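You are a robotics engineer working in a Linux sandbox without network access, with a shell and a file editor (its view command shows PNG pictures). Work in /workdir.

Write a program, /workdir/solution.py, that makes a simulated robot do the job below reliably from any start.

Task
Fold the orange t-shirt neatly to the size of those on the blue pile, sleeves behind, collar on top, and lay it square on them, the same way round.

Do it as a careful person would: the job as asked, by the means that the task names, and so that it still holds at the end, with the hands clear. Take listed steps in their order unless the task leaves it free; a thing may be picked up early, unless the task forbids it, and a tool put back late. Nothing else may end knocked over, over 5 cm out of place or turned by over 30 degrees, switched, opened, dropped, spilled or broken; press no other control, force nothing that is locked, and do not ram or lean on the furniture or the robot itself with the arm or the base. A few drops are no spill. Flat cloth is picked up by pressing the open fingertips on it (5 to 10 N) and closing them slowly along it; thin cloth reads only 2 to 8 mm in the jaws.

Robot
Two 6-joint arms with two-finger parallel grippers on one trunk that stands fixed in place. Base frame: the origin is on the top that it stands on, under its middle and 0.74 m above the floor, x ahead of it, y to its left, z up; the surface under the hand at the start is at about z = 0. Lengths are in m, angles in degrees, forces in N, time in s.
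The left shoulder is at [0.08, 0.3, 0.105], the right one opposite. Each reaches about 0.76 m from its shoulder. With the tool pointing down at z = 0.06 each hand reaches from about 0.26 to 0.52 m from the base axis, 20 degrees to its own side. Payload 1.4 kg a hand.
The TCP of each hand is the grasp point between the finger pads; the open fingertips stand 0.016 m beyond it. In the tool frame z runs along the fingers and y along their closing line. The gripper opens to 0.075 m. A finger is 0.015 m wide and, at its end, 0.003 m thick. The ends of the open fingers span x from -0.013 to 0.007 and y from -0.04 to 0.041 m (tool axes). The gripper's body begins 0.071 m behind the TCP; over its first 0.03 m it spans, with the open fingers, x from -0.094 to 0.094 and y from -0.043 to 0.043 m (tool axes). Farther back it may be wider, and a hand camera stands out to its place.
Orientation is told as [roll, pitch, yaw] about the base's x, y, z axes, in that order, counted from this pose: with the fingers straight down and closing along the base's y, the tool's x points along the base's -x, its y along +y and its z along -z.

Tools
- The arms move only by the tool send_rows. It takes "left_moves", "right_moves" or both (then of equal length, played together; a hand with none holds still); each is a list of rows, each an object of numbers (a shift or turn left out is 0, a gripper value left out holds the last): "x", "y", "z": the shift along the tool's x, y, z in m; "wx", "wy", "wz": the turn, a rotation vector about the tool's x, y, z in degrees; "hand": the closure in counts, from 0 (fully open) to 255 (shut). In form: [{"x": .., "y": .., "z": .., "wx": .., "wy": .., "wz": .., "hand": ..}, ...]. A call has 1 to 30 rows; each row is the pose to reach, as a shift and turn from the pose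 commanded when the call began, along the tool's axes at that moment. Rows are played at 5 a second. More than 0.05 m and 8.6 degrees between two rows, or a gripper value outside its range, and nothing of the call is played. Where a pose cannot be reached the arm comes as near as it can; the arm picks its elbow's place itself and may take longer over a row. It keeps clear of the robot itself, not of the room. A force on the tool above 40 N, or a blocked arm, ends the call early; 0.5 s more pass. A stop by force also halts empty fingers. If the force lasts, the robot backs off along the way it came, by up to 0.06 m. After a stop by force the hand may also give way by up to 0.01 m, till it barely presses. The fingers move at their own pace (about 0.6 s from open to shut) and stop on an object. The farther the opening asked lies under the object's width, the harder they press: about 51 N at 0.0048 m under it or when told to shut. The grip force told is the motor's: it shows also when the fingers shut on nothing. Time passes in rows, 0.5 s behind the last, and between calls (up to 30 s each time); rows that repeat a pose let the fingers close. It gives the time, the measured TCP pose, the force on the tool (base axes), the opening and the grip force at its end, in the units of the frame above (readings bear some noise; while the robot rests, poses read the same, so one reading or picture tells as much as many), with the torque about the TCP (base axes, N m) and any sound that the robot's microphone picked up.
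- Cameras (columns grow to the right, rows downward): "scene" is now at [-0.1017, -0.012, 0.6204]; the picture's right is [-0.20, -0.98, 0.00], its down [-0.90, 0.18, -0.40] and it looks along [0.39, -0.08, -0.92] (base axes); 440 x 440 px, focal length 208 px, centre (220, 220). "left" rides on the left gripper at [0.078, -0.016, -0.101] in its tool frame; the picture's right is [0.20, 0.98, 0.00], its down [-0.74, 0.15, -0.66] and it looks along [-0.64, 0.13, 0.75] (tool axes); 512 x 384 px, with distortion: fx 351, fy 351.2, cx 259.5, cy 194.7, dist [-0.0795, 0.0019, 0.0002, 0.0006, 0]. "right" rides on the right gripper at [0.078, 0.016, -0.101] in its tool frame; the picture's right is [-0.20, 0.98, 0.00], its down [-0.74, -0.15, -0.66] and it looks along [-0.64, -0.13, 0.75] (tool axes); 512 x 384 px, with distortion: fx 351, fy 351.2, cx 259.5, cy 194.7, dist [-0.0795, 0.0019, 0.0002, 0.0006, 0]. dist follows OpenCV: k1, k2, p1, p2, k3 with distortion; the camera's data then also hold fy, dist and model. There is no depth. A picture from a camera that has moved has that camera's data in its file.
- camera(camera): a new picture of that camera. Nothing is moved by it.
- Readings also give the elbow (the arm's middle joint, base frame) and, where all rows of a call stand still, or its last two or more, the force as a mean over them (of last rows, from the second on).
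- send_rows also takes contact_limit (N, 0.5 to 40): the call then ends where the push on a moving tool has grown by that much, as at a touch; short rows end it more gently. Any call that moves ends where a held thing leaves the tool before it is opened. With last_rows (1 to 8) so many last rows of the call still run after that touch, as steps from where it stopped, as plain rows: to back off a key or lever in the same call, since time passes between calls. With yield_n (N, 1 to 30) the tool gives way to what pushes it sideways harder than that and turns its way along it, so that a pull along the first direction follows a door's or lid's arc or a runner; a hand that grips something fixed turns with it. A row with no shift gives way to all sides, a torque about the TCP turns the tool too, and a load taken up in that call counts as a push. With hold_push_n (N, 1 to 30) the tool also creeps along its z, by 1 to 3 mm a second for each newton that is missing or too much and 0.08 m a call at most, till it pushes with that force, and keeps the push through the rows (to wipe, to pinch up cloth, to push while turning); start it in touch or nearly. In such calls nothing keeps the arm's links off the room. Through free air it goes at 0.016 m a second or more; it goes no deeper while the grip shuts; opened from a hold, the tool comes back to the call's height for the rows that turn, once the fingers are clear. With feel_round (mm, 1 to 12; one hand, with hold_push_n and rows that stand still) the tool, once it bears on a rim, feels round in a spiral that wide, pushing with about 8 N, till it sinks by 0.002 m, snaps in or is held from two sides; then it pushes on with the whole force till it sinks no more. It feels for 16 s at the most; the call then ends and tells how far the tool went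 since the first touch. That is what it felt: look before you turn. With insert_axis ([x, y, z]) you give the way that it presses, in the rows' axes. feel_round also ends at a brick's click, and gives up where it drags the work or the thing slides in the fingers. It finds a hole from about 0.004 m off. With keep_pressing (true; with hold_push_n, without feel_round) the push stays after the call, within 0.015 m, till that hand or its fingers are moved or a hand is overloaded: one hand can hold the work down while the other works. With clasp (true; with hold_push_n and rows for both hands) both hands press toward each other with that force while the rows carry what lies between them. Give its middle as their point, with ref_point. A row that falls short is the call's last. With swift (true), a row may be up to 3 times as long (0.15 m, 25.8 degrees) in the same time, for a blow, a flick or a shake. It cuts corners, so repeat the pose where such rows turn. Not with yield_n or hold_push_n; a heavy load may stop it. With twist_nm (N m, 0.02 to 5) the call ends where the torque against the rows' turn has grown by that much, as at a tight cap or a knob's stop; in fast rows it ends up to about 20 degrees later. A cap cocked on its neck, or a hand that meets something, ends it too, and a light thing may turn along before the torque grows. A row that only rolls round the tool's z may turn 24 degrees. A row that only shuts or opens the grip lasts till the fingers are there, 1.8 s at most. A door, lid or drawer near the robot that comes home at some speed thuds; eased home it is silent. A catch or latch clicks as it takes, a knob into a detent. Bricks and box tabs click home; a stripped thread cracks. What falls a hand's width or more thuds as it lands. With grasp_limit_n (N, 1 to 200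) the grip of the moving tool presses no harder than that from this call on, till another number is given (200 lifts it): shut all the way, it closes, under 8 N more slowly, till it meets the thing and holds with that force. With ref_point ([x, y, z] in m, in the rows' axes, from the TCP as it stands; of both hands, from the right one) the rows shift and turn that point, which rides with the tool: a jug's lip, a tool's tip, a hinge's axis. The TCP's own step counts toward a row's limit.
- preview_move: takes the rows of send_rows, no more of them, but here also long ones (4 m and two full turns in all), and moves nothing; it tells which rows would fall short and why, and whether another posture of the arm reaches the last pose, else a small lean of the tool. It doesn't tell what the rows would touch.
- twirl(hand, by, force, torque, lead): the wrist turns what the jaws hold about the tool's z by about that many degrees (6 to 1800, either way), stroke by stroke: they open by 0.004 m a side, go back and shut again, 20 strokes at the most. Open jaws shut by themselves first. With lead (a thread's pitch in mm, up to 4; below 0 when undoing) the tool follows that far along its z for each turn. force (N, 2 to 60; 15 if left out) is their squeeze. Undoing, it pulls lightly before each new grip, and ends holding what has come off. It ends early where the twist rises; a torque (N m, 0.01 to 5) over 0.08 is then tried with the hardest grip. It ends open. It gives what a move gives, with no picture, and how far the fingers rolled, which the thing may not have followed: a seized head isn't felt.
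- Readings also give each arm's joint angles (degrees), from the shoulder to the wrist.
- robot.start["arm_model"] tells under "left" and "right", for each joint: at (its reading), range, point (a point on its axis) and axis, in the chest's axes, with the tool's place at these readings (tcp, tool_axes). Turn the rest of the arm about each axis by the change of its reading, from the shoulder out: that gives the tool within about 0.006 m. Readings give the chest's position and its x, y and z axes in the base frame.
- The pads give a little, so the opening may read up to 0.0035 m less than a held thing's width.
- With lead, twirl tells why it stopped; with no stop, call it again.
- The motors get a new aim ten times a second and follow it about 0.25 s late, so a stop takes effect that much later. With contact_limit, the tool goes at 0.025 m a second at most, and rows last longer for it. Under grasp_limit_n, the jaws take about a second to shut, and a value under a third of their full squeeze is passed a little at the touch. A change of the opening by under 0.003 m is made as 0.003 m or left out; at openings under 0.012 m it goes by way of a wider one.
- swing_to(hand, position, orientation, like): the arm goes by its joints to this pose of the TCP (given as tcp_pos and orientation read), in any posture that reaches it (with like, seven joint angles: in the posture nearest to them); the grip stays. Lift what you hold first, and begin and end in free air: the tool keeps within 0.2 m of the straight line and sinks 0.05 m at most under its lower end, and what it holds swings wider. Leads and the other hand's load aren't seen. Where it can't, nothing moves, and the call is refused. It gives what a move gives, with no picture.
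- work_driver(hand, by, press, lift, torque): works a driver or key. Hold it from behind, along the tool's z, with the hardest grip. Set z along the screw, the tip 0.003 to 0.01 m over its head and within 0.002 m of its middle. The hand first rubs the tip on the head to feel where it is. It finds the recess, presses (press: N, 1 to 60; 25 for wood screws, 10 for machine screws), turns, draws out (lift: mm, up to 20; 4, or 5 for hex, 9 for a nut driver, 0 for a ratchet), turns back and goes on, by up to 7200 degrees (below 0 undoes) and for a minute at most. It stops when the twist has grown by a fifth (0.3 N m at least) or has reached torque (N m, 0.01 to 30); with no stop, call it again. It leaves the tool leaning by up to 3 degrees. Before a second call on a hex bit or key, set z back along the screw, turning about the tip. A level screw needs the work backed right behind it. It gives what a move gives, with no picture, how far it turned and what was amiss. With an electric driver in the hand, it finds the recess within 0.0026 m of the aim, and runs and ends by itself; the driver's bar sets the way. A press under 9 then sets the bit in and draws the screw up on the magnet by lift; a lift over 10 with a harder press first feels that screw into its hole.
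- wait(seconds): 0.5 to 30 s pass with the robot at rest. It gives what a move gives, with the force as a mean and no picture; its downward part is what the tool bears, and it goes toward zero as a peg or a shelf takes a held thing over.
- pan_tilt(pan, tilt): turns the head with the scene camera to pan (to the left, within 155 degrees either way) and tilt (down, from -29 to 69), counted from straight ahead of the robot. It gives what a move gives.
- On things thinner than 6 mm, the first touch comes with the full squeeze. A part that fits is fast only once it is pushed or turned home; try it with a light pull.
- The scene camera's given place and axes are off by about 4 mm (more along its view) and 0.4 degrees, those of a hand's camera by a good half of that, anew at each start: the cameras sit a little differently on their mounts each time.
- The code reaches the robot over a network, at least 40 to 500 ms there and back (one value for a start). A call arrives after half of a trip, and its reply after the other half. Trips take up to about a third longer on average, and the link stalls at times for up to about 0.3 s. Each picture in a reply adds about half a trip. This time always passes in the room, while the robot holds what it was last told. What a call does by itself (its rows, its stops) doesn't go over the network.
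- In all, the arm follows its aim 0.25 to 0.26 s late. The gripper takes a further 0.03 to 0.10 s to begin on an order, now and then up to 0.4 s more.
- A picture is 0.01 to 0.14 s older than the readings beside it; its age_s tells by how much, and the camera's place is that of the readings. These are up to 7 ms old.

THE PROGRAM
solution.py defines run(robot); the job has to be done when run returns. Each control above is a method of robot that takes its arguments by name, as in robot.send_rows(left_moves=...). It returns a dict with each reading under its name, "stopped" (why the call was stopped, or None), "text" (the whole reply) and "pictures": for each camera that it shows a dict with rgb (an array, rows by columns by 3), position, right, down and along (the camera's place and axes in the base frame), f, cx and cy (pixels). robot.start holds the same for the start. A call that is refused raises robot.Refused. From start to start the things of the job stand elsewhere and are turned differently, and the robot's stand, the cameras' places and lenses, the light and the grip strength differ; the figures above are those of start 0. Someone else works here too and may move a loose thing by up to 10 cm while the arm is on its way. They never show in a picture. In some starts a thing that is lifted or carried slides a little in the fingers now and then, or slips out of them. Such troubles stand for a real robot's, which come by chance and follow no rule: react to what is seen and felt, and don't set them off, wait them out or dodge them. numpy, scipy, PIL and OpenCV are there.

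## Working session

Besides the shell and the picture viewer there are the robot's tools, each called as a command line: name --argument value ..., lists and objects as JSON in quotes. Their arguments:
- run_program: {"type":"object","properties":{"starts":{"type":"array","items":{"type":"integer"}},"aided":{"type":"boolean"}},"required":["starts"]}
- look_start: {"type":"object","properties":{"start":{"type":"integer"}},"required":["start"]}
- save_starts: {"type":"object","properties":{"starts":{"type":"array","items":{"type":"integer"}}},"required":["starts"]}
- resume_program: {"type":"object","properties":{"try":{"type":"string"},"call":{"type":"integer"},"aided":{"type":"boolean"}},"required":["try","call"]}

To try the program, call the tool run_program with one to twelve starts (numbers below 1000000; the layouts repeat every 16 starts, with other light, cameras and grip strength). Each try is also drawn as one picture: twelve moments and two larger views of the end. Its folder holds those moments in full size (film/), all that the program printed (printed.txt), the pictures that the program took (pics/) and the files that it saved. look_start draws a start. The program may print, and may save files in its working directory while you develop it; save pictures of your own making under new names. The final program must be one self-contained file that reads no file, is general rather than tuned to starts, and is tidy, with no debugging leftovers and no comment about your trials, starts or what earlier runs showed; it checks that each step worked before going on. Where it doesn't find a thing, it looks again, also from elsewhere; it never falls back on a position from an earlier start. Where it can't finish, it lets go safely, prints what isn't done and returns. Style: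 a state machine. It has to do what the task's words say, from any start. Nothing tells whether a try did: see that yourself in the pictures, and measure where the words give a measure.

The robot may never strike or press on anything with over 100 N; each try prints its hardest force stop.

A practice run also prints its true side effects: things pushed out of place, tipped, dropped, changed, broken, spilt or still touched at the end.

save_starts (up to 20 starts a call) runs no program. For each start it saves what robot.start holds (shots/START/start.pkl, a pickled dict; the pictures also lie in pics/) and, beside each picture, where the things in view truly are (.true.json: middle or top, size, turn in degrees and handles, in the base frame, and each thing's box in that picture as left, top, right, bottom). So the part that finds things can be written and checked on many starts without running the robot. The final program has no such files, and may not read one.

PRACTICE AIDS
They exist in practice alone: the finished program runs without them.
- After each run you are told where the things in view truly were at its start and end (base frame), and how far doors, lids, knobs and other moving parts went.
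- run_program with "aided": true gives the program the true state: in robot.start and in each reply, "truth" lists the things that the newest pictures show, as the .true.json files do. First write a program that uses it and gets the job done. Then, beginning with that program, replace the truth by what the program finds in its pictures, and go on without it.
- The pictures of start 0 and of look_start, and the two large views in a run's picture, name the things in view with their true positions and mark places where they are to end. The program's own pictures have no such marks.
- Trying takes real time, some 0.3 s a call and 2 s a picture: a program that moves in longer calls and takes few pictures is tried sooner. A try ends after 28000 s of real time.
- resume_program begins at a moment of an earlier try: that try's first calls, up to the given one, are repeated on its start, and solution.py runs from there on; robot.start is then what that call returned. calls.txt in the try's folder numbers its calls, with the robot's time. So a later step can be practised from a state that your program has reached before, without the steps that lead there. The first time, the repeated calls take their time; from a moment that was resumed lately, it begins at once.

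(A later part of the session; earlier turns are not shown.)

```bash
cd /workdir && cat src/e_plan.py src/e_tocarry.py
```

```text
# ---------------------------------------------------------------- where to take the shirt and where to lay it

BARRED = 20.0
SHOULDER_HOLD, HEM_HOLD, SLEEVE_HOLD = np.array([[0.12, 0.06], [0.14, 0.405], [0.223, 0.112]])
HANDLES = np.array([SHOULDER_HOLD, SHOULDER_HOLD * [-1, 1], HEM_HOLD * [-1, 1], HEM_HOLD, SLEEVE_HOLD, SLEEVE_HOLD * [-1, 1]])
SHOULDERS, HEMS, SLEEVES = (0, 1), (2, 3), (4, 5)
TOP_HOLDS, HEM_HOLDS, SIDE_HOLDS = [(0, 1), (1, 0), (4, 5), (5, 4)], [(2, 3), (3, 2)], [(0, 3), (3, 0), (1, 2), (2, 1)]
HOLDS = TOP_HOLDS + HEM_HOLDS + SIDE_HOLDS                              # the left hand's handle, then the right one's
STRIP_WIDTH, LEAST_STRIP_WIDTH = 0.163, 0.142                           # between the two long folds
FOLD_HOLD = np.array([[STRIP_WIDTH / 2 + 0.005, 0.05], HEM_HOLD])       # the shoulder on the first fold's line, and the hem
SLEEVE_END, HEM_CORNER = np.array([0.245, 0.113]), np.array([0.16, 0.413])
FOLD_BULGE = np.array([0.002, 0.009])                                   # that fold's edge beyond its line at shoulder and hem
STRIP_BITE = np.array([0.045, 0.021])                                   # from the strip's end and side to a shoulder's grip
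SHOULDER_SIGNS = (-1, 1), (1, -1)                                       # the strip's sides that the two hands may take
POST_MARGIN = 0.155                                                     # between the head's post and those grips
ADVANCES = np.arange(-0.02, 0.26, 0.03)                                 # how far the shoulders may be drawn forward
SHIRT_SPOTS = np.vstack([SHIRT_RIM[::4], SHIRT_MIDDLE + 0.55 * (SHIRT_RIM[::8] - SHIRT_MIDDLE)])
ROBOT_FEET = [Oblong((0.06, y), (0, 1), 0.21, 0.1) for y in (0.3, -0.3)] + [Oblong((0.01, 0), (0, 1), 0.1, 0.1)]


class Lay:
    """Where the hands end when they lay cloth down; it then lies beyond them, toward slant. May hold arrays."""

    def __init__(self, middle, slant):
        self.middle, self.slant = middle, slant

    def __getitem__(self, index):
        return Lay(self.middle[index], self.slant[index])

    def place(self, spots):
        """From (to the left along the hands' line, out from it) to the table."""
        out = direction(self.slant)[..., None, :]
        return self.middle[..., None, :] + spots[:, :1] * left_of(out) + spots[:, 1:] * out

    def ends(self, span):
        return dict(zip(SIDES, self.place(np.array([[span / 2, 0], [-span / 2, 0]]))))

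    def way(self, hold, uv):
        """Where a direction on the shirt will point when it is laid down from this hold."""
        return unit(np.subtract(*self.place(as_held(hold, np.array([uv, [0, 0]]))[0])))


def as_held(hold, uv):
    """Points of the shirt in a lay's terms when it is held at these two points; and whether it then lies face up."""
    middle, line = hold.mean(0), unit(hold[0] - hold[1])
    sense = np.sign(left_of(line) @ (SHIRT_MIDDLE - middle))
    return (uv - middle) @ np.c_[line, sense * left_of(line)], sense > 0


def hanging_depth(hold):
    return as_held(hold, SHIRT_OUTLINE)[0][:, 1].max()


def loose_depth(span):
    """How far down cloth may hang that is held at two unknown points this far apart."""
    return np.clip(0.59 - 0.55 * span, 0.32, 0.43)


def shoulders_of(strip, signs):
    return np.array([strip.point(strip.length / 2 - STRIP_BITE[0], sign * (strip.width / 2 - STRIP_BITE[1])) for sign in signs])


def shoulder_grips(strip, signs):
    return {side: Grip(spot, -direction(heading(strip.axis) + sign * np.radians(18)), opening=0.042, slack=18)
            for side, sign, spot in zip(SIDES, signs, shoulders_of(strip, signs))}


class Planner:
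    """Knows what each place on the table costs, and the cheapest way from any hold on the shirt to its first fold."""

    def __init__(self, hands):
        table = hands.table
        self.hands, self.table, self.pile = hands, table, table.pile
        self.inside = table.inside(MAP_XY)
        self.clear = np.minimum.reduce([thing.distance(MAP_XY) for thing in ROBOT_FEET + [table.pile]])
        self.reach, self.pinching, self.landing = {}, {}, {}
        for side in SIDES:
            self.reach[side], some_way = self._reach(side)
            awkward = BARRED * (self.clear < 0.03) + 10 * np.maximum(0, 0.06 - self.clear) + 40 * np.maximum(0, 0.1 - MAP_XY[..., 0])
            awkward += 25 * np.maximum(0, 0.25 - np.linalg.norm(MAP_XY - ARM_BASE[other(side)], axis=-1))
            self.pinching[side] = self.reach[side] + awkward + BARRED * (self.inside < 0) + 20 * np.maximum(0, 0.04 - self.inside)
            self.landing[side] = some_way + awkward + 40 * np.maximum(0, 0.02 - self.inside)
        self.lying = 25 * np.clip(1 - self.clear / 0.025, 0, 1) + 4 * np.clip(-self.inside / 0.05 + 0.2, 0, 3)
        x, y, slant = np.meshgrid(np.arange(0.12, 0.42, 0.015), np.arange(-0.3, 0.31, 0.015),
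                                  np.radians(np.arange(-70, 71, 7)))
        self.lays = Lay(np.c_[x.ravel(), y.ravel()], slant.ravel())
        self.collar_hand = "left" if table.pile.centre[1] > 0 else "right"
        self.first_side = SIGN[self.collar_hand]
        self.fold_hold = self.by_hand(FOLD_HOLD * [self.first_side, 1])
        self.fold_lay, self.usual_lay = self._fold_lay(), self.loose_lay(0.34)[0]
        self.to_go, self.best_lay = self._routes()

    def by_hand(self, shoulder_and_hem):
        """The two in the order left hand, right hand."""
        return shoulder_and_hem[::self.first_side]

    def _reach(self, side):
        """Costs by how far the tool has to lean to get down at each place: turned any way, and turned as suits it best."""
        stride = 10
        angles = np.radians(np.stack(np.meshgrid((0, -90, 90), np.arange(-130, -39, 9), (-25, 0, 25),
                                                 indexing="ij"), -1)[..., [1, 2, 0]].reshape(3, -1, 3))
        spots = at(MAP_XY[stride // 2::stride, stride // 2::stride], 0.0)
        near = np.linalg.norm(spots[..., :2] - ARM_BASE[side], axis=-1) < 0.7
        tips, angles = np.broadcast_arrays(spots[near][:, None, None], angles)
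        frames = wrist_frame(side, tips, angles)
        lean = np.where(self.table.usable(side, tips, frames), np.arccos(-frames[..., 2, 2].clip(-1, 1)), 9).min(-1)
        costs = np.full((2, *near.shape), BARRED)
        costs[:, near] = np.minimum(BARRED, [0.8 * (lean[:, 0] ** 2 + lean[:, 1:].min(-1) ** 2), 1.6 * lean.min(-1) ** 2])
        costs += 10 * np.maximum(0, np.linalg.norm(spots[..., :2] - ARM_BASE[side], axis=-1) - 0.5)
        return [cv2.resize(layer, MAP_SHAPE[::-1]) for layer in costs]

    def pair_cost(self, left, right):
        slant = heading(-left_of(left - right))
        return (sample(self.pinching["left"], left) + sample(self.pinching["right"], right)
                + 0.2 * slant ** 2 + BARRED * (np.abs(slant) > np.radians(100)))

    def lay_costs(self, span, depth, spots):
        """For each lay: the hands' reach at both ends of their way, and the room that the cloth finds."""
        costs = sample(self.lying, self.lays.place(spots)).mean(-1) + 0.15 * self.lays.slant ** 2
        for side, sign in SIGN.items():
            end, top = np.moveaxis(self.lays.place(np.array([[sign * span / 2, 0], [sign * span / 2, depth + SWING_OUT]])), 1, 0)
            stretch = np.hypot(np.linalg.norm(top - ARM_BASE[side], axis=-1) - SHOULDER[0], depth + HANG_CLEAR - SHOULDER[1])
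            costs += 0.7 * sample(self.landing[side], end) + 30 * np.maximum(0, stretch - 0.715)
            costs += 60 * np.maximum(0, sign * top[:, 1] + 0.07 - self.table.room[side])
            costs += 30 * np.maximum(0, 0.27 - np.linalg.norm(top - ARM_BASE[side], axis=-1))
        return costs

    def _hold_costs(self, hold):
        spots = as_held(hold, SHIRT_SPOTS)[0]
        spots[:, 1] = np.abs(spots[:, 1])
        return self.lay_costs(np.linalg.norm(hold[0] - hold[1]), hanging_depth(hold), spots)

    def _placed(self, hold, uv):
        return np.moveaxis(self.lays.place(as_held(hold, uv)[0]), 1, 0)

    def loose_lay(self, span):
        """The lay for cloth of unknown shape, with its far corners on the table and in reach, and the span for it."""
        options = []
        for used in np.linspace(span, min(span, 0.34), 5):
            spots = np.array([[along * min(used, 0.55 - 0.7 * out), out] for along in np.linspace(-0.54, 0.54, 7) for out in (0, 0.1, 0.2, 0.3)])
            far = self.lays.place(spots[3::4])
            costs = np.minimum(*(sample(self.reach[side], far) for side in SIDES)).clip(0, 2).mean(-1)
            costs += self.lay_costs(used, loose_depth(span), spots) + 12 * (span - used)
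            costs += 0.7 * np.minimum(3, self.pair_cost(*np.moveaxis(self.lays.place(np.array([[used / 2, 0], [-used / 2, 0]])), 1, 0)))
            options.append((costs.min(), self.lays[costs.argmin()], used))
        return min(options, key=lambda option: option[0])[1:]

    def _fold_lay(self):
        """The first fold's lay leaves the other side in reach, and the shoulders in reach of both hands."""
        hold, second = self.fold_hold, np.array([SLEEVE_END, HEM_CORNER]) * [-self.first_side, 1]
        costs = self._hold_costs(hold)
        for side, spot in zip(SIDES, self._placed(hold, self.by_hand(second))):
            costs += 1.5 * sample(self.reach[side], spot) + 60 * np.maximum(0, 0.025 - sample(self.inside, spot))
        rim = self._placed(hold, SHIRT_OUTLINE[SHIRT_OUTLINE[:, 0] * self.first_side < 0.14])
        costs += 70 * np.maximum(0, 0.045 - self.pile.distance(rim).min(0))
        middle, neck = self._placed(hold, np.array([[0, SHIRT_LENGTH / 2], [0, 0]]))
        strips = Oblong(middle, neck - middle, SHIRT_LENGTH, STRIP_WIDTH + 0.008)
        costs += 40 * np.maximum(0, POST_MARGIN - np.linalg.norm(shoulders_of(strips, (1, -1)) - HEAD_POST[0, :2], axis=-1).min(0))
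        costs += np.min([self.crossing_costs(shoulders_of(strips, signs), strips.axis) for signs in SHOULDER_SIGNS], (0, 1))
        return self.lays[min(costs.argsort()[:600:3], key=lambda k: costs[k] + np.mean([
            self._crowding(strips.moved(middle[k] + shift, strips.axis[k])) for shift in (0.015 * strips.axis[k], [-0.015, 0])]))]

    def _crowding(self, strip):
        """The cost of the two hands' frames at the strip's shoulders."""
        signs = min(SHOULDER_SIGNS, key=lambda signs: self.pair_cost(*shoulders_of(strip, signs)))
        try:
            goals = dict(zip(SIDES, shoulders_of(strip, signs) - 0.15 * strip.axis))
            return choose_frames(self.hands, shoulder_grips(strip, signs), goals, -CROSS_ROLL * np.array(signs))
        except Trouble:
            return 6.0

    def crossing_costs(self, shoulders, axis):
        """For each advance: the cost of the cross fold with the left and the right hand at these shoulders."""
        costs = []
        for advance in ADVANCES:
            goals = shoulders + (advance - CROSS_TRAVEL) * axis
            corners = np.concatenate([goals - 0.04 * axis, goals + 0.18 * axis])
            costs.append(self.pair_cost(*shoulders) + 2 * advance
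                         + sum(sample(self.landing[side], goal) + 25 * np.maximum(0, 0.19 - np.linalg.norm(goal - ARM_BASE[side], axis=-1))
                               for side, goal in zip(SIDES, goals))
                         + 40 * np.maximum(0, 0.06 - self.pile.distance(corners).min(0))
                         + 40 * np.maximum(0, 0.05 - np.minimum(sample(self.clear, corners), sample(self.inside, corners)).min(0)))
        return np.array(costs)

    def _routes(self):
        """For each hold: the cost of getting from it to the first fold, and the lay that leads there."""
        own, onward, folding = [], [], []
        for hold in HOLDS:
            points = HANDLES[list(hold)]
            own.append(1 + self._hold_costs(points))
            handles = self._placed(points, HANDLES)
            onward.append([self.pair_cost(handles[left], handles[right]) + BARRED * (hold in TOP_HOLDS and (left, right) not in HEM_HOLDS)
                           for left, right in HOLDS])
            ready = as_held(points, points)[1] and hold not in TOP_HOLDS and (self.first_side < 0) not in hold
            folding.append(2 * self.pair_cost(*self._placed(points, self.fold_hold)) + (0 if ready else np.inf))
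        to_go = np.full(len(HOLDS), np.inf)
        for _ in range(4):
            totals = np.array(own) + np.minimum(folding, (np.array(onward) + to_go[:, None]).min(1))
            to_go = totals.min(1)
        return dict(zip(HOLDS, to_go)), {hold: self.lays[k] for hold, k in zip(HOLDS, totals.argmin(1))}


def choose_crossing(hands, planner, strip, farther):
    """The best cross fold that the arms can do: grips, each hand's foremost and last point, its roll, its last frame."""
    options = [(cost + 1.5 * (1 - share), signs, advance, share) for signs in SHOULDER_SIGNS for share in (1, 0.5, 0)
               for cost, advance in zip(planner.crossing_costs(shoulders_of(strip, signs), strip.axis), ADVANCES)]
    for _, signs, advance, share in sorted(options, key=lambda option: option[0])[:18]:
        grips, rolls = shoulder_grips(strip, signs), -share * CROSS_ROLL * np.array(signs)
        foremost = advance + farther + 0.3 * max(advance - 0.13, 0)
        ends = shoulders_of(strip, signs)[:, None] + np.outer([foremost, advance - CROSS_TRAVEL], strip.axis)
        try:
            choose_frames(hands, grips, dict(zip(SIDES, ends[:, 1])), rolls)
            paths = cross_paths(grips, ends, rolls, None)
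            rows = hands.plan({side: [grips[side].pose(0, z) for z in (0.12, 0.01)] + paths[side] for side in SIDES})
        except Trouble:
            hands.robot.note("no way %.1f %.2f" % (_, advance), share, sys.exception())  # DBG
            continue
        frames = {side: rows[side][-1][1] for side in SIDES}
        if hands.can_follow(trial_paths(ends[:, 1], frames, -strip.axis)):
            hands.robot.note("crossing cost %.1f advance %.2f room %.3f" % (_, advance, room_between(*(arm_balls(s, *g.pose(0, 0.01)[:2]) for s, g in grips.items()))), signs, "tilts", [int(np.degrees(np.arccos(-f[2, 2]))) for f in [g.frame for g in grips.values()] + list(frames.values())], "rolls", [int(np.degrees(nearest_turn(heading(frames[s][:, 1]) - heading(grips[s].frame[:, 1]), 0))) for s in SIDES], "q6", [int(np.degrees(solve_arm(s, *r[k][:2])[0][5])) for k in (-len(rows["left"]) // 2 - 2, -1) for s, r in rows.items()])  # DBG
            return grips, ends, rolls, frames
    raise Trouble("the hands cannot fold the strip where it lies")


# ---------------------------------------------------------------- carrying the folded shirt onto the pile

CARRY_BITE = np.array([0.036, 0.026])       # from the packet's closed end and its side to a grip
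# The hands' height, how far before their places they come into line, and from where to where behind them the cloth is low.
# The lower they stay, the better the packet's flaps stay shut; only the highest take it over the pile's top.
CARRIES = np.array([[0.1, 0.22, 0.005, 0.15], [0.15, 0.19, 0.03, 0.11], [0.17, 0.19, 0.025, 0.08], [0.19, 0.19, 0.015, 0.055],
                    [0.245, 0.22, 0.005, 0.02], [0.245, 0.19, 0.005, 0.02], [0.245, 0.175, 0.005, 0.02], [0.245, 0.16, 0.005, 0.02]])
NARROWER = (0.1, 0.245), (0.0, 0.017)       # by that height: the shirt is folded narrower, as its flaps will give more
LIFT = np.array([[0.05, 0.007, 0], [0.11, 0.022, 10], [0.15, 0.047, 20], [0.19, 0.085, 25], [0.245, 0.12, 25]])     # height, way back, lean
LANDING = np.array([[0.103, 0.135, 22], [0.088, 0.09, 22], [0.063, 0.052, 20], [0.04, 0.026, 15], [0.02, 0.003, 10]])
HOP = np.array([[0.05, 0.015, 15], [0.085, 0.032, 20], [0.05, 0.021, 15], [0.02, 0.003, 10]])
TAUT = 0.014
FAR_RAISE = (0.5, 0.66), (0.0, 0.03)        # by its reach: a hand that has to lean stays higher, to keep off the packet
GATHERED = 0.012                            # the pinch draws the closed end in by this much
MOST_CARRY_ROWS = 68
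POSTS = np.array([[0.06, 0.3], [0.06, -0.3], [0.01, 0]])


def closed_corners(packet, goal):
    """Where the hands hold the packet; each takes the corner that suits its reach at the goal."""
    def spots(body, way):
        return {side: body.point(body.length / 2 - CARRY_BITE[0], way * sign * (body.width / 2 - CARRY_BITE[1])) for side, sign in SIGN.items()}

    return spots(packet, min((1, -1), key=lambda way: max(np.linalg.norm(spot - ARM_BASE[side]) for side, spot in spots(goal, way).items())))


def between(start, end, count):
    """The bodies on the way from one to the other, along a new first axis."""
    t = np.linspace(0, 1, count).reshape(-1, *[1] * max(start.axis.ndim, end.axis.ndim))
    turn = nearest_turn(heading(end.axis) - heading(start.axis), 0)
    return start.moved(start.centre + t * (end.centre - start.centre), direction(heading(start.axis) + t[..., 0] * turn))


def hand_line(spots, axis, back):
    """The line between the two hands as a body with no length, drawn back from these spots."""
    line = spots["left"] - spots["right"]
    ahead = -left_of(line) * np.sign((-left_of(line) * axis).sum(-1, keepdims=True))
    return Oblong((spots["left"] + spots["right"]) / 2 - back * axis, ahead, 0.0, np.linalg.norm(line, axis=-1).mean())


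def carrying_costs(planner, places, goal, height, entry, nearest, trail):
    """For each place of the packet: the cost of taking it up there and bringing it into line with the pile."""
    spots = closed_corners(places, goal)
    lines = between(hand_line(spots, places.axis, np.interp(height, *LIFT.T[:2])),
                    hand_line(closed_corners(goal, goal), goal.axis, entry - GATHERED), 8)
    hanging = np.array([lines.point(-back, across) for back in (nearest, 0.85 * trail) for across in (-0.09, -0.03, 0.03, 0.09)])
    steps = np.diff(lines.point(-trail, 0), axis=0)
    costs = 1.5 * np.linalg.norm(steps, axis=-1).sum(0) + 25 * (height - CARRIES[0, 0]) + 10 * max(0, 0.24 - trail - entry)
    if height < CARRIES[-1, 0]:
        costs += 15 * np.maximum(0, -(steps * lines.axis[1:]).sum(-1)).sum(0)
        costs += 100 * np.maximum(0, 0.005 - planner.pile.distance(hanging)).max((0, 1))
        costs += 20 * np.maximum(0, -sample(planner.clear, hanging)).max((0, 1))
    costs += 60 * np.maximum(0, 0.05 - np.linalg.norm(hanging[..., None, :] - POSTS, axis=-1)).max((0, 1, 3))
    costs += 0.4 * nearest_turn(heading(places.axis) - heading(goal.axis), 0) ** 2
    return costs + planner.pair_cost(spots["left"], spots["right"])


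def sliding_costs(planner, packet, places):
    """For each hand and place: the cost of sliding the packet there."""
    ways = between(packet, places, 6)
    rim = np.array([ways.point(*spot)[1:] for spot in packet.own(points_along(packet.corners(), 0.04))])
    costs = 1 + 2 * np.linalg.norm(places.centre - packet.centre, axis=-1) + 0.3 * nearest_turn(heading(places.axis) - heading(packet.axis), 0) ** 2
    costs += 60 * np.maximum(0, 0.025 - sample(planner.clear, rim)).max((0, 1)) + 40 * np.maximum(0, 0.015 - sample(planner.inside, rim)).max((0, 1))
    return {side: costs + 0.5 * sample(planner.pinching[side], ways.centre).max(0) for side in SIDES}


class Carry:
    """Both hands hold the corners of the packet's closed end up, so that the collar end trails behind them."""

    def __init__(self, hands, packet, goal, height, entry):
        self.hands, self.packet, self.goal, self.height, self.entry = hands, packet, goal, height, entry
        spots = closed_corners(packet, goal)
        self.signs = {side: np.sign(packet.own(spot)[1]) for side, spot in spots.items()}
        self.ends = self._ends(spots)
        options = []
        for flips in itertools.product((-90, 90), repeat=2):
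            self.grips = {side: Grip(spot, -direction(heading(packet.axis) + self.signs[side] * np.radians(25)),
                                     opening=0.055, slack=30, thick=True, flips=[flip])
                          for (side, spot), flip in zip(spots.items(), flips)}
            with contextlib.suppress(Trouble):
                options.append((self._cost(), self.grips))
        if not options:
            raise Trouble("the hands cannot carry the shirt from there")
        self.grips = min(options, key=lambda option: option[0])[1]
        self.ends = self._ends({side: grip.spot for side, grip in self.grips.items()})

    def _ends(self, spots):
        return {side: self.goal.point(*self.packet.own(spot) + [GATHERED, 0]) for side, spot in spots.items()}

    def _cost(self):
        """Of the grips, of the way, and of how far the wrists have to twist the corners."""
        cost = choose_frames(self.hands, self.grips, self.ends, nearest_turn(heading(self.goal.axis) - heading(self.packet.axis), 0))
        paths = self._paths(self._way())
        rows = self.hands.plan({side: [grip.pose(grip.opening, 0.12), grip.pose(grip.opening, 3 * PRESS_Z), grip.pose(0, 3 * PRESS_Z)]
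                                + paths[side] for side, grip in self.grips.items()})
        if len(rows["left"]) > MOST_CARRY_ROWS:
            raise Trouble("a wrist would have to turn round on the way")
        twists = [Rotation.from_matrix(rows[side][-1][1].T @ paths[side][-1][1]).magnitude() for side in SIDES]
        self.hands.robot.note("flips", [g.flips for g in self.grips.values()], "%.2f" % cost, np.degrees(twists).round(), len(rows["left"]))  # DBG
        return cost + np.square(twists).sum() + 0.02 * len(rows["left"])

    def _line(self, back):
        return hand_line({side: grip.spot for side, grip in self.grips.items()}, self.packet.axis, back)

    def _on_pile(self, rows):
        return [(hand_line(self.ends, self.goal.axis, back), self.hands.table.pile_top + z, lean) for z, back, lean in rows]

    def _way(self):
        lift = np.vstack([LIFT[LIFT[:, 0] < self.height], resampled(LIFT, LIFT[:, 0], [self.height])])
        stations = [(self._line(back), z, lean) for z, back, lean in lift]
        last, lean = hand_line(self.ends, self.goal.axis, self.entry), lift[-1, 2]
        way = between(stations[-1][0], last, 6)
        stations += [(last.moved(centre, axis), self.height, lean) for centre, axis in zip(way.centre[1:], way.axis[1:])]
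        return stations + [(last, np.clip(self.height, 0.14, 0.18), 22)] + self._on_pile(LANDING)

    def _paths(self, stations):
        """A station gives the hands' line, its height, and how far the fingertips lean toward the collar."""
        paths = {side: [] for side in SIDES}
        for (line, z, lean), side in itertools.product(stations, SIDES):
            spot = line.point(0, self.signs[side] * (line.width / 2 + TAUT))
            turn = turned(at(left_of(line.axis), 0), np.radians(lean)) @ turned(UPRIGHT, heading(line.axis) - heading(self._line(0).axis))
            lowest = self.hands.table.pile_top + LANDING[-1, 0] + np.interp(np.linalg.norm(spot - ARM_BASE[side]), *FAR_RAISE)
            paths[side].append((at(spot, max(z, lowest)), turn @ self.grips[side].frame, None))
        return paths

    def _go(self, stations):
        self.hands.follow(self._paths(stations), step=0.035)
        if not all(map(self.hands.holds, SIDES)):
            raise Trouble("the shirt slipped out of the fingers")

    def bring(self):
        """Up, across into line with the pile, and down over its edge, which keeps the cloth in tension."""
        self._go(self._way())

    def adjust(self, seen, goal):
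        """Takes most of the packet's weight and lays it down again, moved from where it is seen toward the goal."""
        turn = np.clip(0.7 * nearest_turn(heading(goal.axis) - heading(seen.axis), 0), -0.1, 0.1)
        wanted = seen.moved(goal.point(max(goal.own(seen.centre)[0], 0), 0), direction(heading(seen.axis) + turn))
        ends = self.ends
        for share in (1, 0.6, 0.3):
            self.ends = {side: end + share * (wanted.point(*seen.own(end)) - end) for side, end in ends.items()}
            if self.hands.can_follow(self._paths(self._on_pile(HOP))):
                self._go(self._on_pile(HOP))
                return True
        return False


class Slide:
    """One hand presses on the packet's middle and takes it along over the table."""

    def __init__(self, hands, side, packet, place):
        self.hands, self.side, self.place = hands, side, place
        self.turn = 1.1 * nearest_turn(heading(place.axis) - heading(packet.axis), 0)
        self.grip = Grip(packet.centre, packet.axis, opening=0.07, border=False)
        choose_frames(hands, {side: self.grip}, {side: place.centre}, self.turn)
        hands.plan({side: [self.grip.pose(0.07, z) for z in (0.12, 0.01)] + brushing(self.grip, place.centre, self.turn, 0.0)})


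def carry_options(planner, packet, goal):
    """Places for the packet, its own the first; the cost of each hand's slide to each, and of each carry from each."""
    x, y, turn = (values.ravel() for values in np.meshgrid(
        np.arange(0.12, 0.56, 0.02), np.arange(-0.36, 0.37, 0.02), np.radians(np.arange(-100, 101, 10))))
    places = packet.moved(np.vstack([packet.centre, np.c_[x, y]]), np.vstack([packet.axis, direction(heading(goal.axis) + turn)]))
    sliding = sliding_costs(planner, packet, places)
    costs = np.array([carrying_costs(planner, places, goal, *how) for how in CARRIES])
    costs[:, 1:] += np.minimum(*sliding.values())[1:]
    return places, sliding, costs


def suitable_strip_width(planner):
    """For the carry that is to be expected from where the shirt will be folded."""
    centre, neck = planner.fold_lay.place(as_held(planner.fold_hold, np.array([[0, SHIRT_LENGTH / 3], [0, 0]]))[0])
    packet = Oblong(centre, neck - centre, *PILE_SIZE)
    costs = carry_options(planner, packet, packet.moved(planner.pile.centre, -planner.pile.axis))[2]
    return STRIP_WIDTH - np.interp(CARRIES[costs.min(1).argmin(), 0], *NARROWER)


def choose_carry(hands, planner, packet, goal, may_slide):
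    """A carry from where the packet lies, or else a slide to a place that suits a carry better."""
    places, sliding, costs = carry_options(planner, packet, goal)
    carrying = costs.copy()  # DBG
    costs[:, 1:] += 0 if may_slide else np.inf
    for _ in range(min(30, np.isfinite(costs).sum())):
        how, k = np.unravel_index(costs.argmin(), costs.shape)
        place, side = packet.moved(places.centre[k], places.axis[k]), min(SIDES, key=lambda side: sliding[side][k])
        try:
            carry = Carry(hands, place, goal, *CARRIES[how, :2])
            hands.robot.note("CARRY", k and side, place.centre.round(3), np.degrees(heading(place.axis)).round(), "z", CARRIES[how], "cost %.1f (carry %.1f, as is %.1f)" % (costs[how, k], carrying[how, k], carrying[:, 0].min()), "tilts", [int(np.degrees(np.arccos(-f[2, 2]))) for f in [g.frame for g in carry.grips.values()]], "tries", _)  # DBG
            return Slide(hands, side, packet, place) if k else carry
        except Trouble as trouble:
            hands.robot.note("no carry", k and side, place.centre.round(3), np.degrees(heading(place.axis)).round(), CARRIES[how], trouble)  # DBG
            near = (np.linalg.norm(places.centre - place.centre, axis=1) < 0.035) & (places.axis @ place.axis > 0.96)
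            costs[how] += np.where(near, np.inf, 0.1)
    raise Trouble("the hands cannot carry the shirt to the pile")
```

```bash
cd /workdir && cat src/a_arm.py
```

```text
import contextlib
import itertools

import cv2
import numpy as np
from scipy import ndimage, optimize
from scipy.spatial.transform import Rotation

# ---------------------------------------------------------------- the arms

SIDES = ("left", "right")
SIGN = {"left": 1, "right": -1}
ARM_BASE = {"left": np.array([0.06, 0.3]), "right": np.array([0.06, -0.3])}
SHOULDER = np.array([0.02, 0.105])          # out from the first axis, and up
UPPER_ARM, FOREARM, FOREARM_BEND = 0.264, 0.2522, np.radians(13.76)
WRIST_LINK = 0.074
TIP_BEYOND_TCP = 0.016
WRIST_TO_TIP = np.array([0.044, 0.0, 0.166 + TIP_BEYOND_TCP])   # tool axes
JOINT_LOW = np.radians([-140, -60, 20, -85, -80, -114])
JOINT_HIGH = np.radians([140, 115, 168, 85, 80, 114])
UPRIGHT = [0, 0, 1]
TOOL_DOWN = np.diag([-1.0, 1.0, -1.0])
TOOL_AHEAD = np.array([[0.0, 0, 1], [0, 1, 0], [-1, 0, 0]])
FULL_OPENING = 0.075
ELBOW_SIDEWAYS = 0.365                      # the elbows may always go this far out
GRIPPER_BALLS = np.array([[0, 0.035, -0.015], [0, -0.035, -0.015], [-0.078, 0.052, -0.073], [-0.078, -0.052, -0.073],
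                          [-0.06, 0, -0.1], [-0.01, 0.055, -0.085], [-0.01, -0.055, -0.085], [0.087, -0.02, -0.122],
                          [-0.045, 0, -0.176]])          # of the left hand; the right one mirrors it
ARM_RADII = np.array([0.018, 0.018, 0.019, 0.019, 0.036, 0.018, 0.018, 0.016, 0.041,    # gripper
                      0.042, 0.049, 0.09, 0.08, 0.04, 0.04])                            # wrist, upper arm, forearm
HULL_BALLS = np.array([[0, 0, -0.1], [-0.075, 0.035, -0.1], [-0.075, -0.035, -0.1], [0.08, 0, -0.124], -WRIST_TO_TIP])
HULL_RADII = np.array([0.05, 0.025, 0.025, 0.028, 0.048])                               # housing, camera, wrist
ARM_ROOM = 0.006                            # kept free between the arms
SWIFT_CLOSING = 0.65                        # a swift row leaves at least this share of the gap between them
HEAD_POST = np.array([[0.024, 0, 0], [-0.194, 0, 0.5]])
ROW_TURN = np.radians(8.1)
STATION_GAPS = (0.05, 0.017)                # the wrist is checked this often along a path; more often where it is tight
WRIST_OFFSETS = np.radians(np.stack(np.meshgrid(
    np.arange(-50, 121, 10), np.arange(-45, 46, 15), np.arange(-45, 46, 15)), -1).reshape(-1, 3))


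class Trouble(Exception):
    """A step that cannot be carried out as planned."""


class Stopped(Trouble):
    """A move that ended early."""


def unit(v):
    v = np.asarray(v, float)
    return v / (np.linalg.norm(v, axis=-1, keepdims=True) + 1e-12)


def heading(v):
    return np.arctan2(v[..., 1], v[..., 0])


def direction(angle):
    return np.stack([np.cos(angle), np.sin(angle)], -1)


def left_of(v):
    return np.asarray(v)[..., ::-1] * [-1, 1]


def at(xy, z):
    return np.insert(np.asarray(xy, float), 2, z, axis=-1)


def turned(axis, angle):
    return Rotation.from_rotvec(unit(axis) * np.asarray(angle, float)[..., None]).as_matrix()


def nearest_turn(angle, to):
    return to + (angle - to + np.pi) % (2 * np.pi) - np.pi


def resampled(values, given, wanted):
    return np.stack([np.interp(wanted, given, column) for column in values.T], -1)


def tool_frame(yaw, tilt):
    """Tool axes with the fingers leaning by tilt toward yaw and closing level, across yaw."""
    angles = np.stack(np.broadcast_arrays(-np.asarray(tilt, float), yaw), -1)
    return Rotation.from_euler("yz", angles).as_matrix() @ TOOL_DOWN


def solve_arm(side, tip, frame):
    """Closed-form inverse kinematics for any number of poses: joints, reachable, elbow, wrist."""
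    wrist = tip - frame @ WRIST_TO_TIP
    out = wrist[..., :2] - ARM_BASE[side]
    swing = np.arctan2(out[..., 1], out[..., 0])
    ahead = np.stack([np.cos(swing), np.sin(swing), 0 * swing], -1)
    across = np.stack([-np.sin(swing), np.cos(swing), 0 * swing], -1)
    fingers = frame[..., 2]
    splay = np.arcsin(np.clip((fingers * across).sum(-1), -1, 1))
    pitch = np.arctan2(fingers[..., 2], (fingers * ahead).sum(-1))
    r = np.linalg.norm(out, axis=-1) - WRIST_LINK * np.cos(pitch) - SHOULDER[0]
    z = wrist[..., 2] - WRIST_LINK * np.sin(pitch) - SHOULDER[1]
    cos_bend = (r * r + z * z - UPPER_ARM ** 2 - FOREARM ** 2) / (2 * UPPER_ARM * FOREARM)
    bend = np.arccos(np.clip(cos_bend, -1, 1))
    upper = np.arctan2(z, r) + np.arctan2(FOREARM * np.sin(bend), UPPER_ARM + FOREARM * np.cos(bend))
    fore = upper - bend - FOREARM_BEND
    below = ahead * np.sin(pitch)[..., None] - np.cos(pitch)[..., None] * [0, 0, 1]
    roll = np.arctan2(-(frame[..., 1] * below).sum(-1), (frame[..., 0] * below).sum(-1))
    joints = np.stack([swing, np.pi / 2 - upper, bend + FOREARM_BEND, fore - pitch, splay, roll], -1)
    elbow = at(ARM_BASE[side], SHOULDER[1]) + ahead * (SHOULDER[0] + UPPER_ARM * np.cos(upper))[..., None]
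    elbow[..., 2] += UPPER_ARM * np.sin(upper)
    reachable = ((joints > JOINT_LOW) & (joints < JOINT_HIGH)).all(-1) & (np.abs(cos_bend) < 0.96)
    return joints, reachable, elbow, wrist


def distance_to_segment(points, a, b):
    along, offset = (b - a)[..., None, :], points - a[..., None, :]
    t = np.clip((offset * along).sum(-1) / (along * along).sum(-1), 0, 1)
    return np.linalg.norm(offset - t[..., None] * along, axis=-1)


def balls_on_hand(tip, frame, centres):
    return tip[..., None, :] + np.swapaxes(frame @ centres.T, -1, -2)


def arm_balls(side, tip, frame):
    joints, _, elbow, wrist = solve_arm(side, tip, frame)
    swing, pitch = joints[..., 0], np.pi / 2 - joints[..., 1:4].sum(-1)
    link = np.stack([np.cos(swing) * np.cos(pitch), np.sin(swing) * np.cos(pitch), np.sin(pitch)], -1)
    back = np.stack([-np.cos(swing) * np.sin(pitch), -np.sin(swing) * np.sin(pitch), np.cos(pitch)], -1)
    upper_arm = elbow + 0.6 * (at(ARM_BASE[side], SHOULDER[1]) - elbow)
    forearm = [elbow + share * (wrist - 0.072 * link - elbow) for share in (0.48, 0.72)]
    gripper = balls_on_hand(tip, frame, GRIPPER_BALLS * [1, SIGN[side], 1])
    return np.concatenate([gripper, np.stack([wrist + 0.065 * back, wrist - 0.072 * link, elbow, upper_arm, *forearm], -2)], -2)


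def room_between(balls, others):
    """The gap between two arms, each given by its balls."""
    gaps = np.linalg.norm(balls[..., :, None, :] - others[..., None, :, :], axis=-1)
    return (gaps - ARM_RADII[:, None] - ARM_RADII).min((-1, -2))


def room_to_body(side, balls):
    """How far the hand stays from its upper arm, from the arms' feet and columns, and from the head's post."""
    hand, elbow = balls[..., :9, :], balls[..., 11, :]
    gaps = [distance_to_segment(hand, at(ARM_BASE[side], SHOULDER[1]), elbow) - 0.052, distance_to_segment(hand, *HEAD_POST) - 0.039]
    for base, girth in ((ARM_BASE[side], 0.057), (ARM_BASE[other(side)], 0.075)):
        foot = at(base, 0.016)
        gaps += [distance_to_segment(hand, foot + [-0.011, 0.06, 0], foot + [-0.011, -0.06, 0]) - 0.064,
                 distance_to_segment(hand, foot, at(base, SHOULDER[1])) - girth]
    wrist = distance_to_segment(balls[..., 9:11, :], *HEAD_POST) - 0.039
    return (np.concatenate([np.min(gaps, 0), wrist], -1) - ARM_RADII[:11]).min(-1)


class Oblong:
    """A rectangle on the table; axis points along its length."""

    def __init__(self, centre, axis, length, width):
        self.centre, self.axis, self.length, self.width = np.asarray(centre, float), unit(axis), length, width

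    def point(self, along, across):
        return self.centre + along * self.axis + across * left_of(self.axis)

    def own(self, xy):
        return (xy - self.centre) @ np.c_[self.axis, left_of(self.axis)]

    def corners(self):
        return self.point(np.array([[0.5], [0.5], [-0.5], [-0.5]]) * self.length, np.array([[0.5], [-0.5], [-0.5], [0.5]]) * self.width)

    def moved(self, centre, axis):
        return Oblong(centre, axis, self.length, self.width)

    def distance(self, xy):
        """Distance from its border, negative inside."""
        beyond = np.abs(self.own(xy)) - [self.length / 2, self.width / 2]
        return np.linalg.norm(np.maximum(beyond, 0), axis=-1) + np.minimum(beyond.max(-1), 0)


class Table:
    """What stands round the hands: the top with its edges, the room at the sides, and the pile."""

    def __init__(self):
        self.far, self.edge, self.room = 0.5, dict.fromkeys(SIDES, 0.4), dict.fromkeys(SIDES, 0.42)
        self.pile, self.pile_top = None, 0.042

    def inside(self, xy):
        return np.minimum.reduce([self.far - xy[..., 0], self.edge["left"] - xy[..., 1], self.edge["right"] + xy[..., 1]])

    def floor(self, xy):
        return self.pile_top * (self.pile.distance(xy) < 0)

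    def usable(self, side, tip, frame, margin=1.0):
        _, reachable, elbow, _ = solve_arm(side, tip, frame)
        hull = balls_on_hand(tip, frame, HULL_BALLS)
        gaps = [hull[..., 2], self.room["left"] - hull[..., 1], self.room["right"] + hull[..., 1]]
        if self.pile is not None:
            gaps.append(np.hypot(np.maximum(self.pile.distance(hull[..., :2]), 0),
                                 np.maximum(hull[..., 2] - self.pile_top, 0)) - 0.008)
        clear = (np.min(gaps, 0) - HULL_RADII).min(-1) > 0.006 * margin
        clear &= SIGN[side] * elbow[..., 1] < max(ELBOW_SIDEWAYS, self.room[side] - 0.06)
        return reachable & clear & (room_to_body(side, arm_balls(side, tip, frame)) > 0.015 * margin)


def wrist_angles(side, tip, frame):
    """Pitch in the arm's plane, splay out of it and roll, the last two kept within their ranges."""
    joints = solve_arm(side, tip, frame)[0]
    pitch = np.pi / 2 - joints[1] - joints[2] - joints[3]
    return np.r_[pitch, np.clip(joints[4:], JOINT_LOW[4:] + 1e-3, JOINT_HIGH[4:] - 1e-3)]


def wrist_frame(side, tip, angles):
    local = Rotation.from_euler("YZX", angles.reshape(-1, 3) * [-1, 1, 1]).as_matrix() @ TOOL_AHEAD
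    local = local.reshape(*angles.shape, 3)
    out = tip[..., :2] - ARM_BASE[side]
    aside = np.clip((local @ WRIST_TO_TIP)[..., 1] / np.linalg.norm(out, axis=-1), -1, 1)
    swing = np.arctan2(out[..., 1], out[..., 0]) - np.arcsin(aside)
    return Rotation.from_euler("z", swing.reshape(-1, 1)).as_matrix().reshape(local.shape) @ local


def eased_wrist(table, side, tips, wanted, others):
    """Wrist angles along a path that keep it in reach and clear, as near to the wanted ones as may be."""
    angles = wanted[1:, None] + WRIST_OFFSETS
    spots = np.broadcast_to(tips[1:, None], angles.shape)
    frames = wrist_frame(side, spots, angles)
    usable = table.usable(side, spots, frames)
    offsets, totals, trail = np.zeros((1, 3)), np.zeros(1), []
    for k, good in enumerate(usable):
        if not good.any():
            raise Trouble(f"the {side} hand cannot reach {tips[k + 1].round(3)}")
        options = WRIST_OFFSETS[good]
        cost = (options ** 2).sum(-1) * (10 if tips[k + 1, 2] < 0.03 else 1)
        if others is not None:
            room = room_between(arm_balls(side, spots[k, good], frames[k, good]), others[k + 1])
            cost = cost + 400 * np.maximum(0, ARM_ROOM + 0.012 - room)
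        best = cost.argsort()[:150]
        steps = totals[:, None] + 4 * ((offsets[:, None] - options[best]) ** 2).sum(-1)
        offsets, totals = options[best], steps.min(0) + cost[best]
        trail.append((offsets, steps.argmin(0)))
    eased, choice = wanted.copy(), totals.argmin()
    for k in range(len(trail), 0, -1):
        eased[k] += trail[k - 1][0][choice]
        choice = trail[k - 1][1][choice]
    return eased


def other(side):
    return SIDES[1 - SIDES.index(side)]


class Hands:
    """Moves the fingertips along paths in the base frame and keeps track of the commanded poses."""

    def __init__(self, robot, table):
        self.robot, self.table = robot, table
        self.reading = robot.start
        self.aim = {side: self.measured(side) for side in SIDES}
        self.opening = dict.fromkeys(SIDES, FULL_OPENING)
        self.adrift = set(SIDES)            # hands whose aims are taken from readings, so some millimetres off

    def measured(self, side):
        frame = Rotation.from_euler("xyz", self.reading[side + "_orientation"], degrees=True).as_matrix() @ TOOL_DOWN
        return np.array(self.reading[side + "_tcp_pos"]) + TIP_BEYOND_TCP * frame[:, 2], frame

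    def tip(self, side):
        return self.aim[side][0].copy()

    def lag(self, side):
        return self.aim[side][0] - self.measured(side)[0]

    def width(self, side):
        return self.reading[side + "_gripper_width"]

    def holds(self, side):
        return self.opening[side] == 0 and self.width(side) > 0.0004

    def picture(self, camera):
        return self.robot.camera(camera=camera)["pictures"][camera]

    def swing(self, side, tip, frame):
        angles = Rotation.from_matrix(frame @ TOOL_DOWN).as_euler("xyz", degrees=True)
        tcp = tip - TIP_BEYOND_TCP * frame[:, 2]
        self.reading = self.robot.swing_to(hand=side, position=tcp.tolist(), orientation=angles.tolist())
        self.aim[side] = (tip, frame)
        self.adrift.discard(side)

    def plan(self, paths, step=0.045, swift=False):
        """Rows for paths: per hand, equally many waypoints (tip, frame or None, opening or None)."""
        waypoints = {side: self._states(side, path) for side, path in paths.items()}
        for gap in STATION_GAPS:
            states = self._timed(waypoints, gap, step, swift)
            if self._room(states).min() > min(ARM_ROOM, self._room({}).min() - 0.002):
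                return {side: list(zip(*self._poses(side, state), state[:, 6])) for side, state in states.items()}
        raise Trouble("the arms would come too near each other")

    def _timed(self, states, gap, step, swift):
        """The eased states, one for each row."""
        lengths = np.max([np.linalg.norm(np.diff(state[:, :3], axis=0), axis=1) for state in states.values()], 0)
        corners = np.r_[0, np.cumsum(np.ceil(lengths / gap + 1e-6))].astype(int)
        states = {side: resampled(state, corners, np.arange(corners[-1] + 1)) for side, state in states.items()}
        self._ease(states)
        fine = np.linspace(0, corners[-1], 8 * corners[-1] + 1)
        steps = {side: resampled(state, np.arange(len(state)), fine) for side, state in states.items()}
        sizes = np.max([self._row_sizes(side, state, step, swift) for side, state in steps.items()], 0)
        if swift:
            sizes = np.maximum(sizes, np.diff(np.log(self._room(steps).clip(0) + 0.02)) / np.log(SWIFT_CLOSING))
        progress = np.r_[0, np.cumsum(sizes + 1e-6)]
        marks = [np.linspace(a, b, int(b - a + 0.999) + 1 + (b - a < 1e-3))[1:]
                 for a, b in zip(progress[8 * corners[:-1]], progress[8 * corners[1:]])]
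        times = np.interp(np.concatenate(marks), progress, fine)
        return {side: resampled(state, np.arange(len(state)), times) for side, state in states.items()}

    def can_follow(self, paths):
        try:
            return bool(self.plan(paths))
        except Trouble:
            return False

    def first_open(self, ways):
        """The first of these paths that the hands can follow."""
        for paths in ways:
            if self.can_follow(paths):
                return paths
        raise Trouble("no way is open to the hands")

    def _states(self, side, path):
        """Tip, wrist angles and opening: as they are now, then at each waypoint."""
        (tip, frame), opening = self.aim[side], self.opening[side]
        states = [np.r_[tip, wrist_angles(side, tip, frame), opening]]
        for tip, new_frame, new_opening in path:
            frame = frame if new_frame is None else new_frame
            opening = opening if new_opening is None else new_opening
            states.append(np.r_[tip, wrist_angles(side, np.asarray(tip, float), frame), opening])
        return np.array(states)

    @staticmethod
    def _poses(side, state):
        return state[:, :3], wrist_frame(side, state[:, :3], state[:, 3:6])

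    def _balls(self, side, states):
        return arm_balls(side, *(self._poses(side, states[side]) if side in states else self.aim[side]))

    def _room(self, states):
        return room_between(*(self._balls(side, states) for side in SIDES))

    def _ease(self, states):
        """Turns the wrists away from what was asked where the reach or the other arm needs it."""
        wanted = {side: state[:, 3:6].copy() for side, state in states.items()}
        for side, state in states.items():
            if not self.table.usable(side, *self._poses(side, state[1:]), margin=0.3).all():
                state[:, 3:6] = eased_wrist(self.table, side, state[:, :3], wanted[side], None)
        for side in 2 * list(states):
            if self._room(states)[1:].min() > ARM_ROOM + 0.004:
                return
            others = np.broadcast_to(self._balls(other(side), states), (len(states[side]), len(ARM_RADII), 3))
            states[side][:, 3:6] = eased_wrist(self.table, side, states[side][:, :3], wanted[side], others)

    def _row_sizes(self, side, state, step, swift):
        tips, frames = self._poses(side, state)
        shifts = np.linalg.norm(np.diff(tips - TIP_BEYOND_TCP * frames[:, :, 2], axis=0), axis=1)
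        turns = Rotation.from_matrix(np.swapaxes(frames[:-1], 1, 2) @ frames[1:]).magnitude()
        return np.maximum(shifts / step, turns / (3 * ROW_TURN if swift else ROW_TURN))

    def follow(self, paths, step=0.045, swift=False):
        self.play(self.plan(paths, step, swift), swift)

    def play(self, rows, swift=False):
        for first in range(0, len(next(iter(rows.values()))), 30):
            call = {"swift": True} if swift else {}
            for side, part in rows.items():
                part = part[first:first + 30]
                call[side + "_moves"] = [self._row(side, *pose) for pose in part]
                self.aim[side], self.opening[side] = part[-1][:2], part[-1][2]
            self.reading = self.robot.send_rows(**call)
            astray = max(np.linalg.norm(self.lag(side)) for side in rows) > 0.05
            if self.reading["stopped"] or astray or "out of reach" in self.reading["text"]:
                self.adrift.update(rows)
                self.aim.update({side: self.measured(side) for side in rows})
                raise Stopped(f"a move ended early: {self.reading['stopped'] or 'it fell short'}")

    def _row(self, side, tip, frame, opening):
        tip0, frame0 = self.aim[side]
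        shift = frame0.T @ (tip - tip0 - TIP_BEYOND_TCP * (frame - frame0)[:, 2])
        turn = Rotation.from_matrix(frame0.T @ frame).as_rotvec(degrees=True)
        values = [*shift, *turn, np.clip(255 * (1 - opening / FULL_OPENING), 0, 255)]
        return dict(zip(("x", "y", "z", "wx", "wy", "wz", "hand"), map(float, values)))
```

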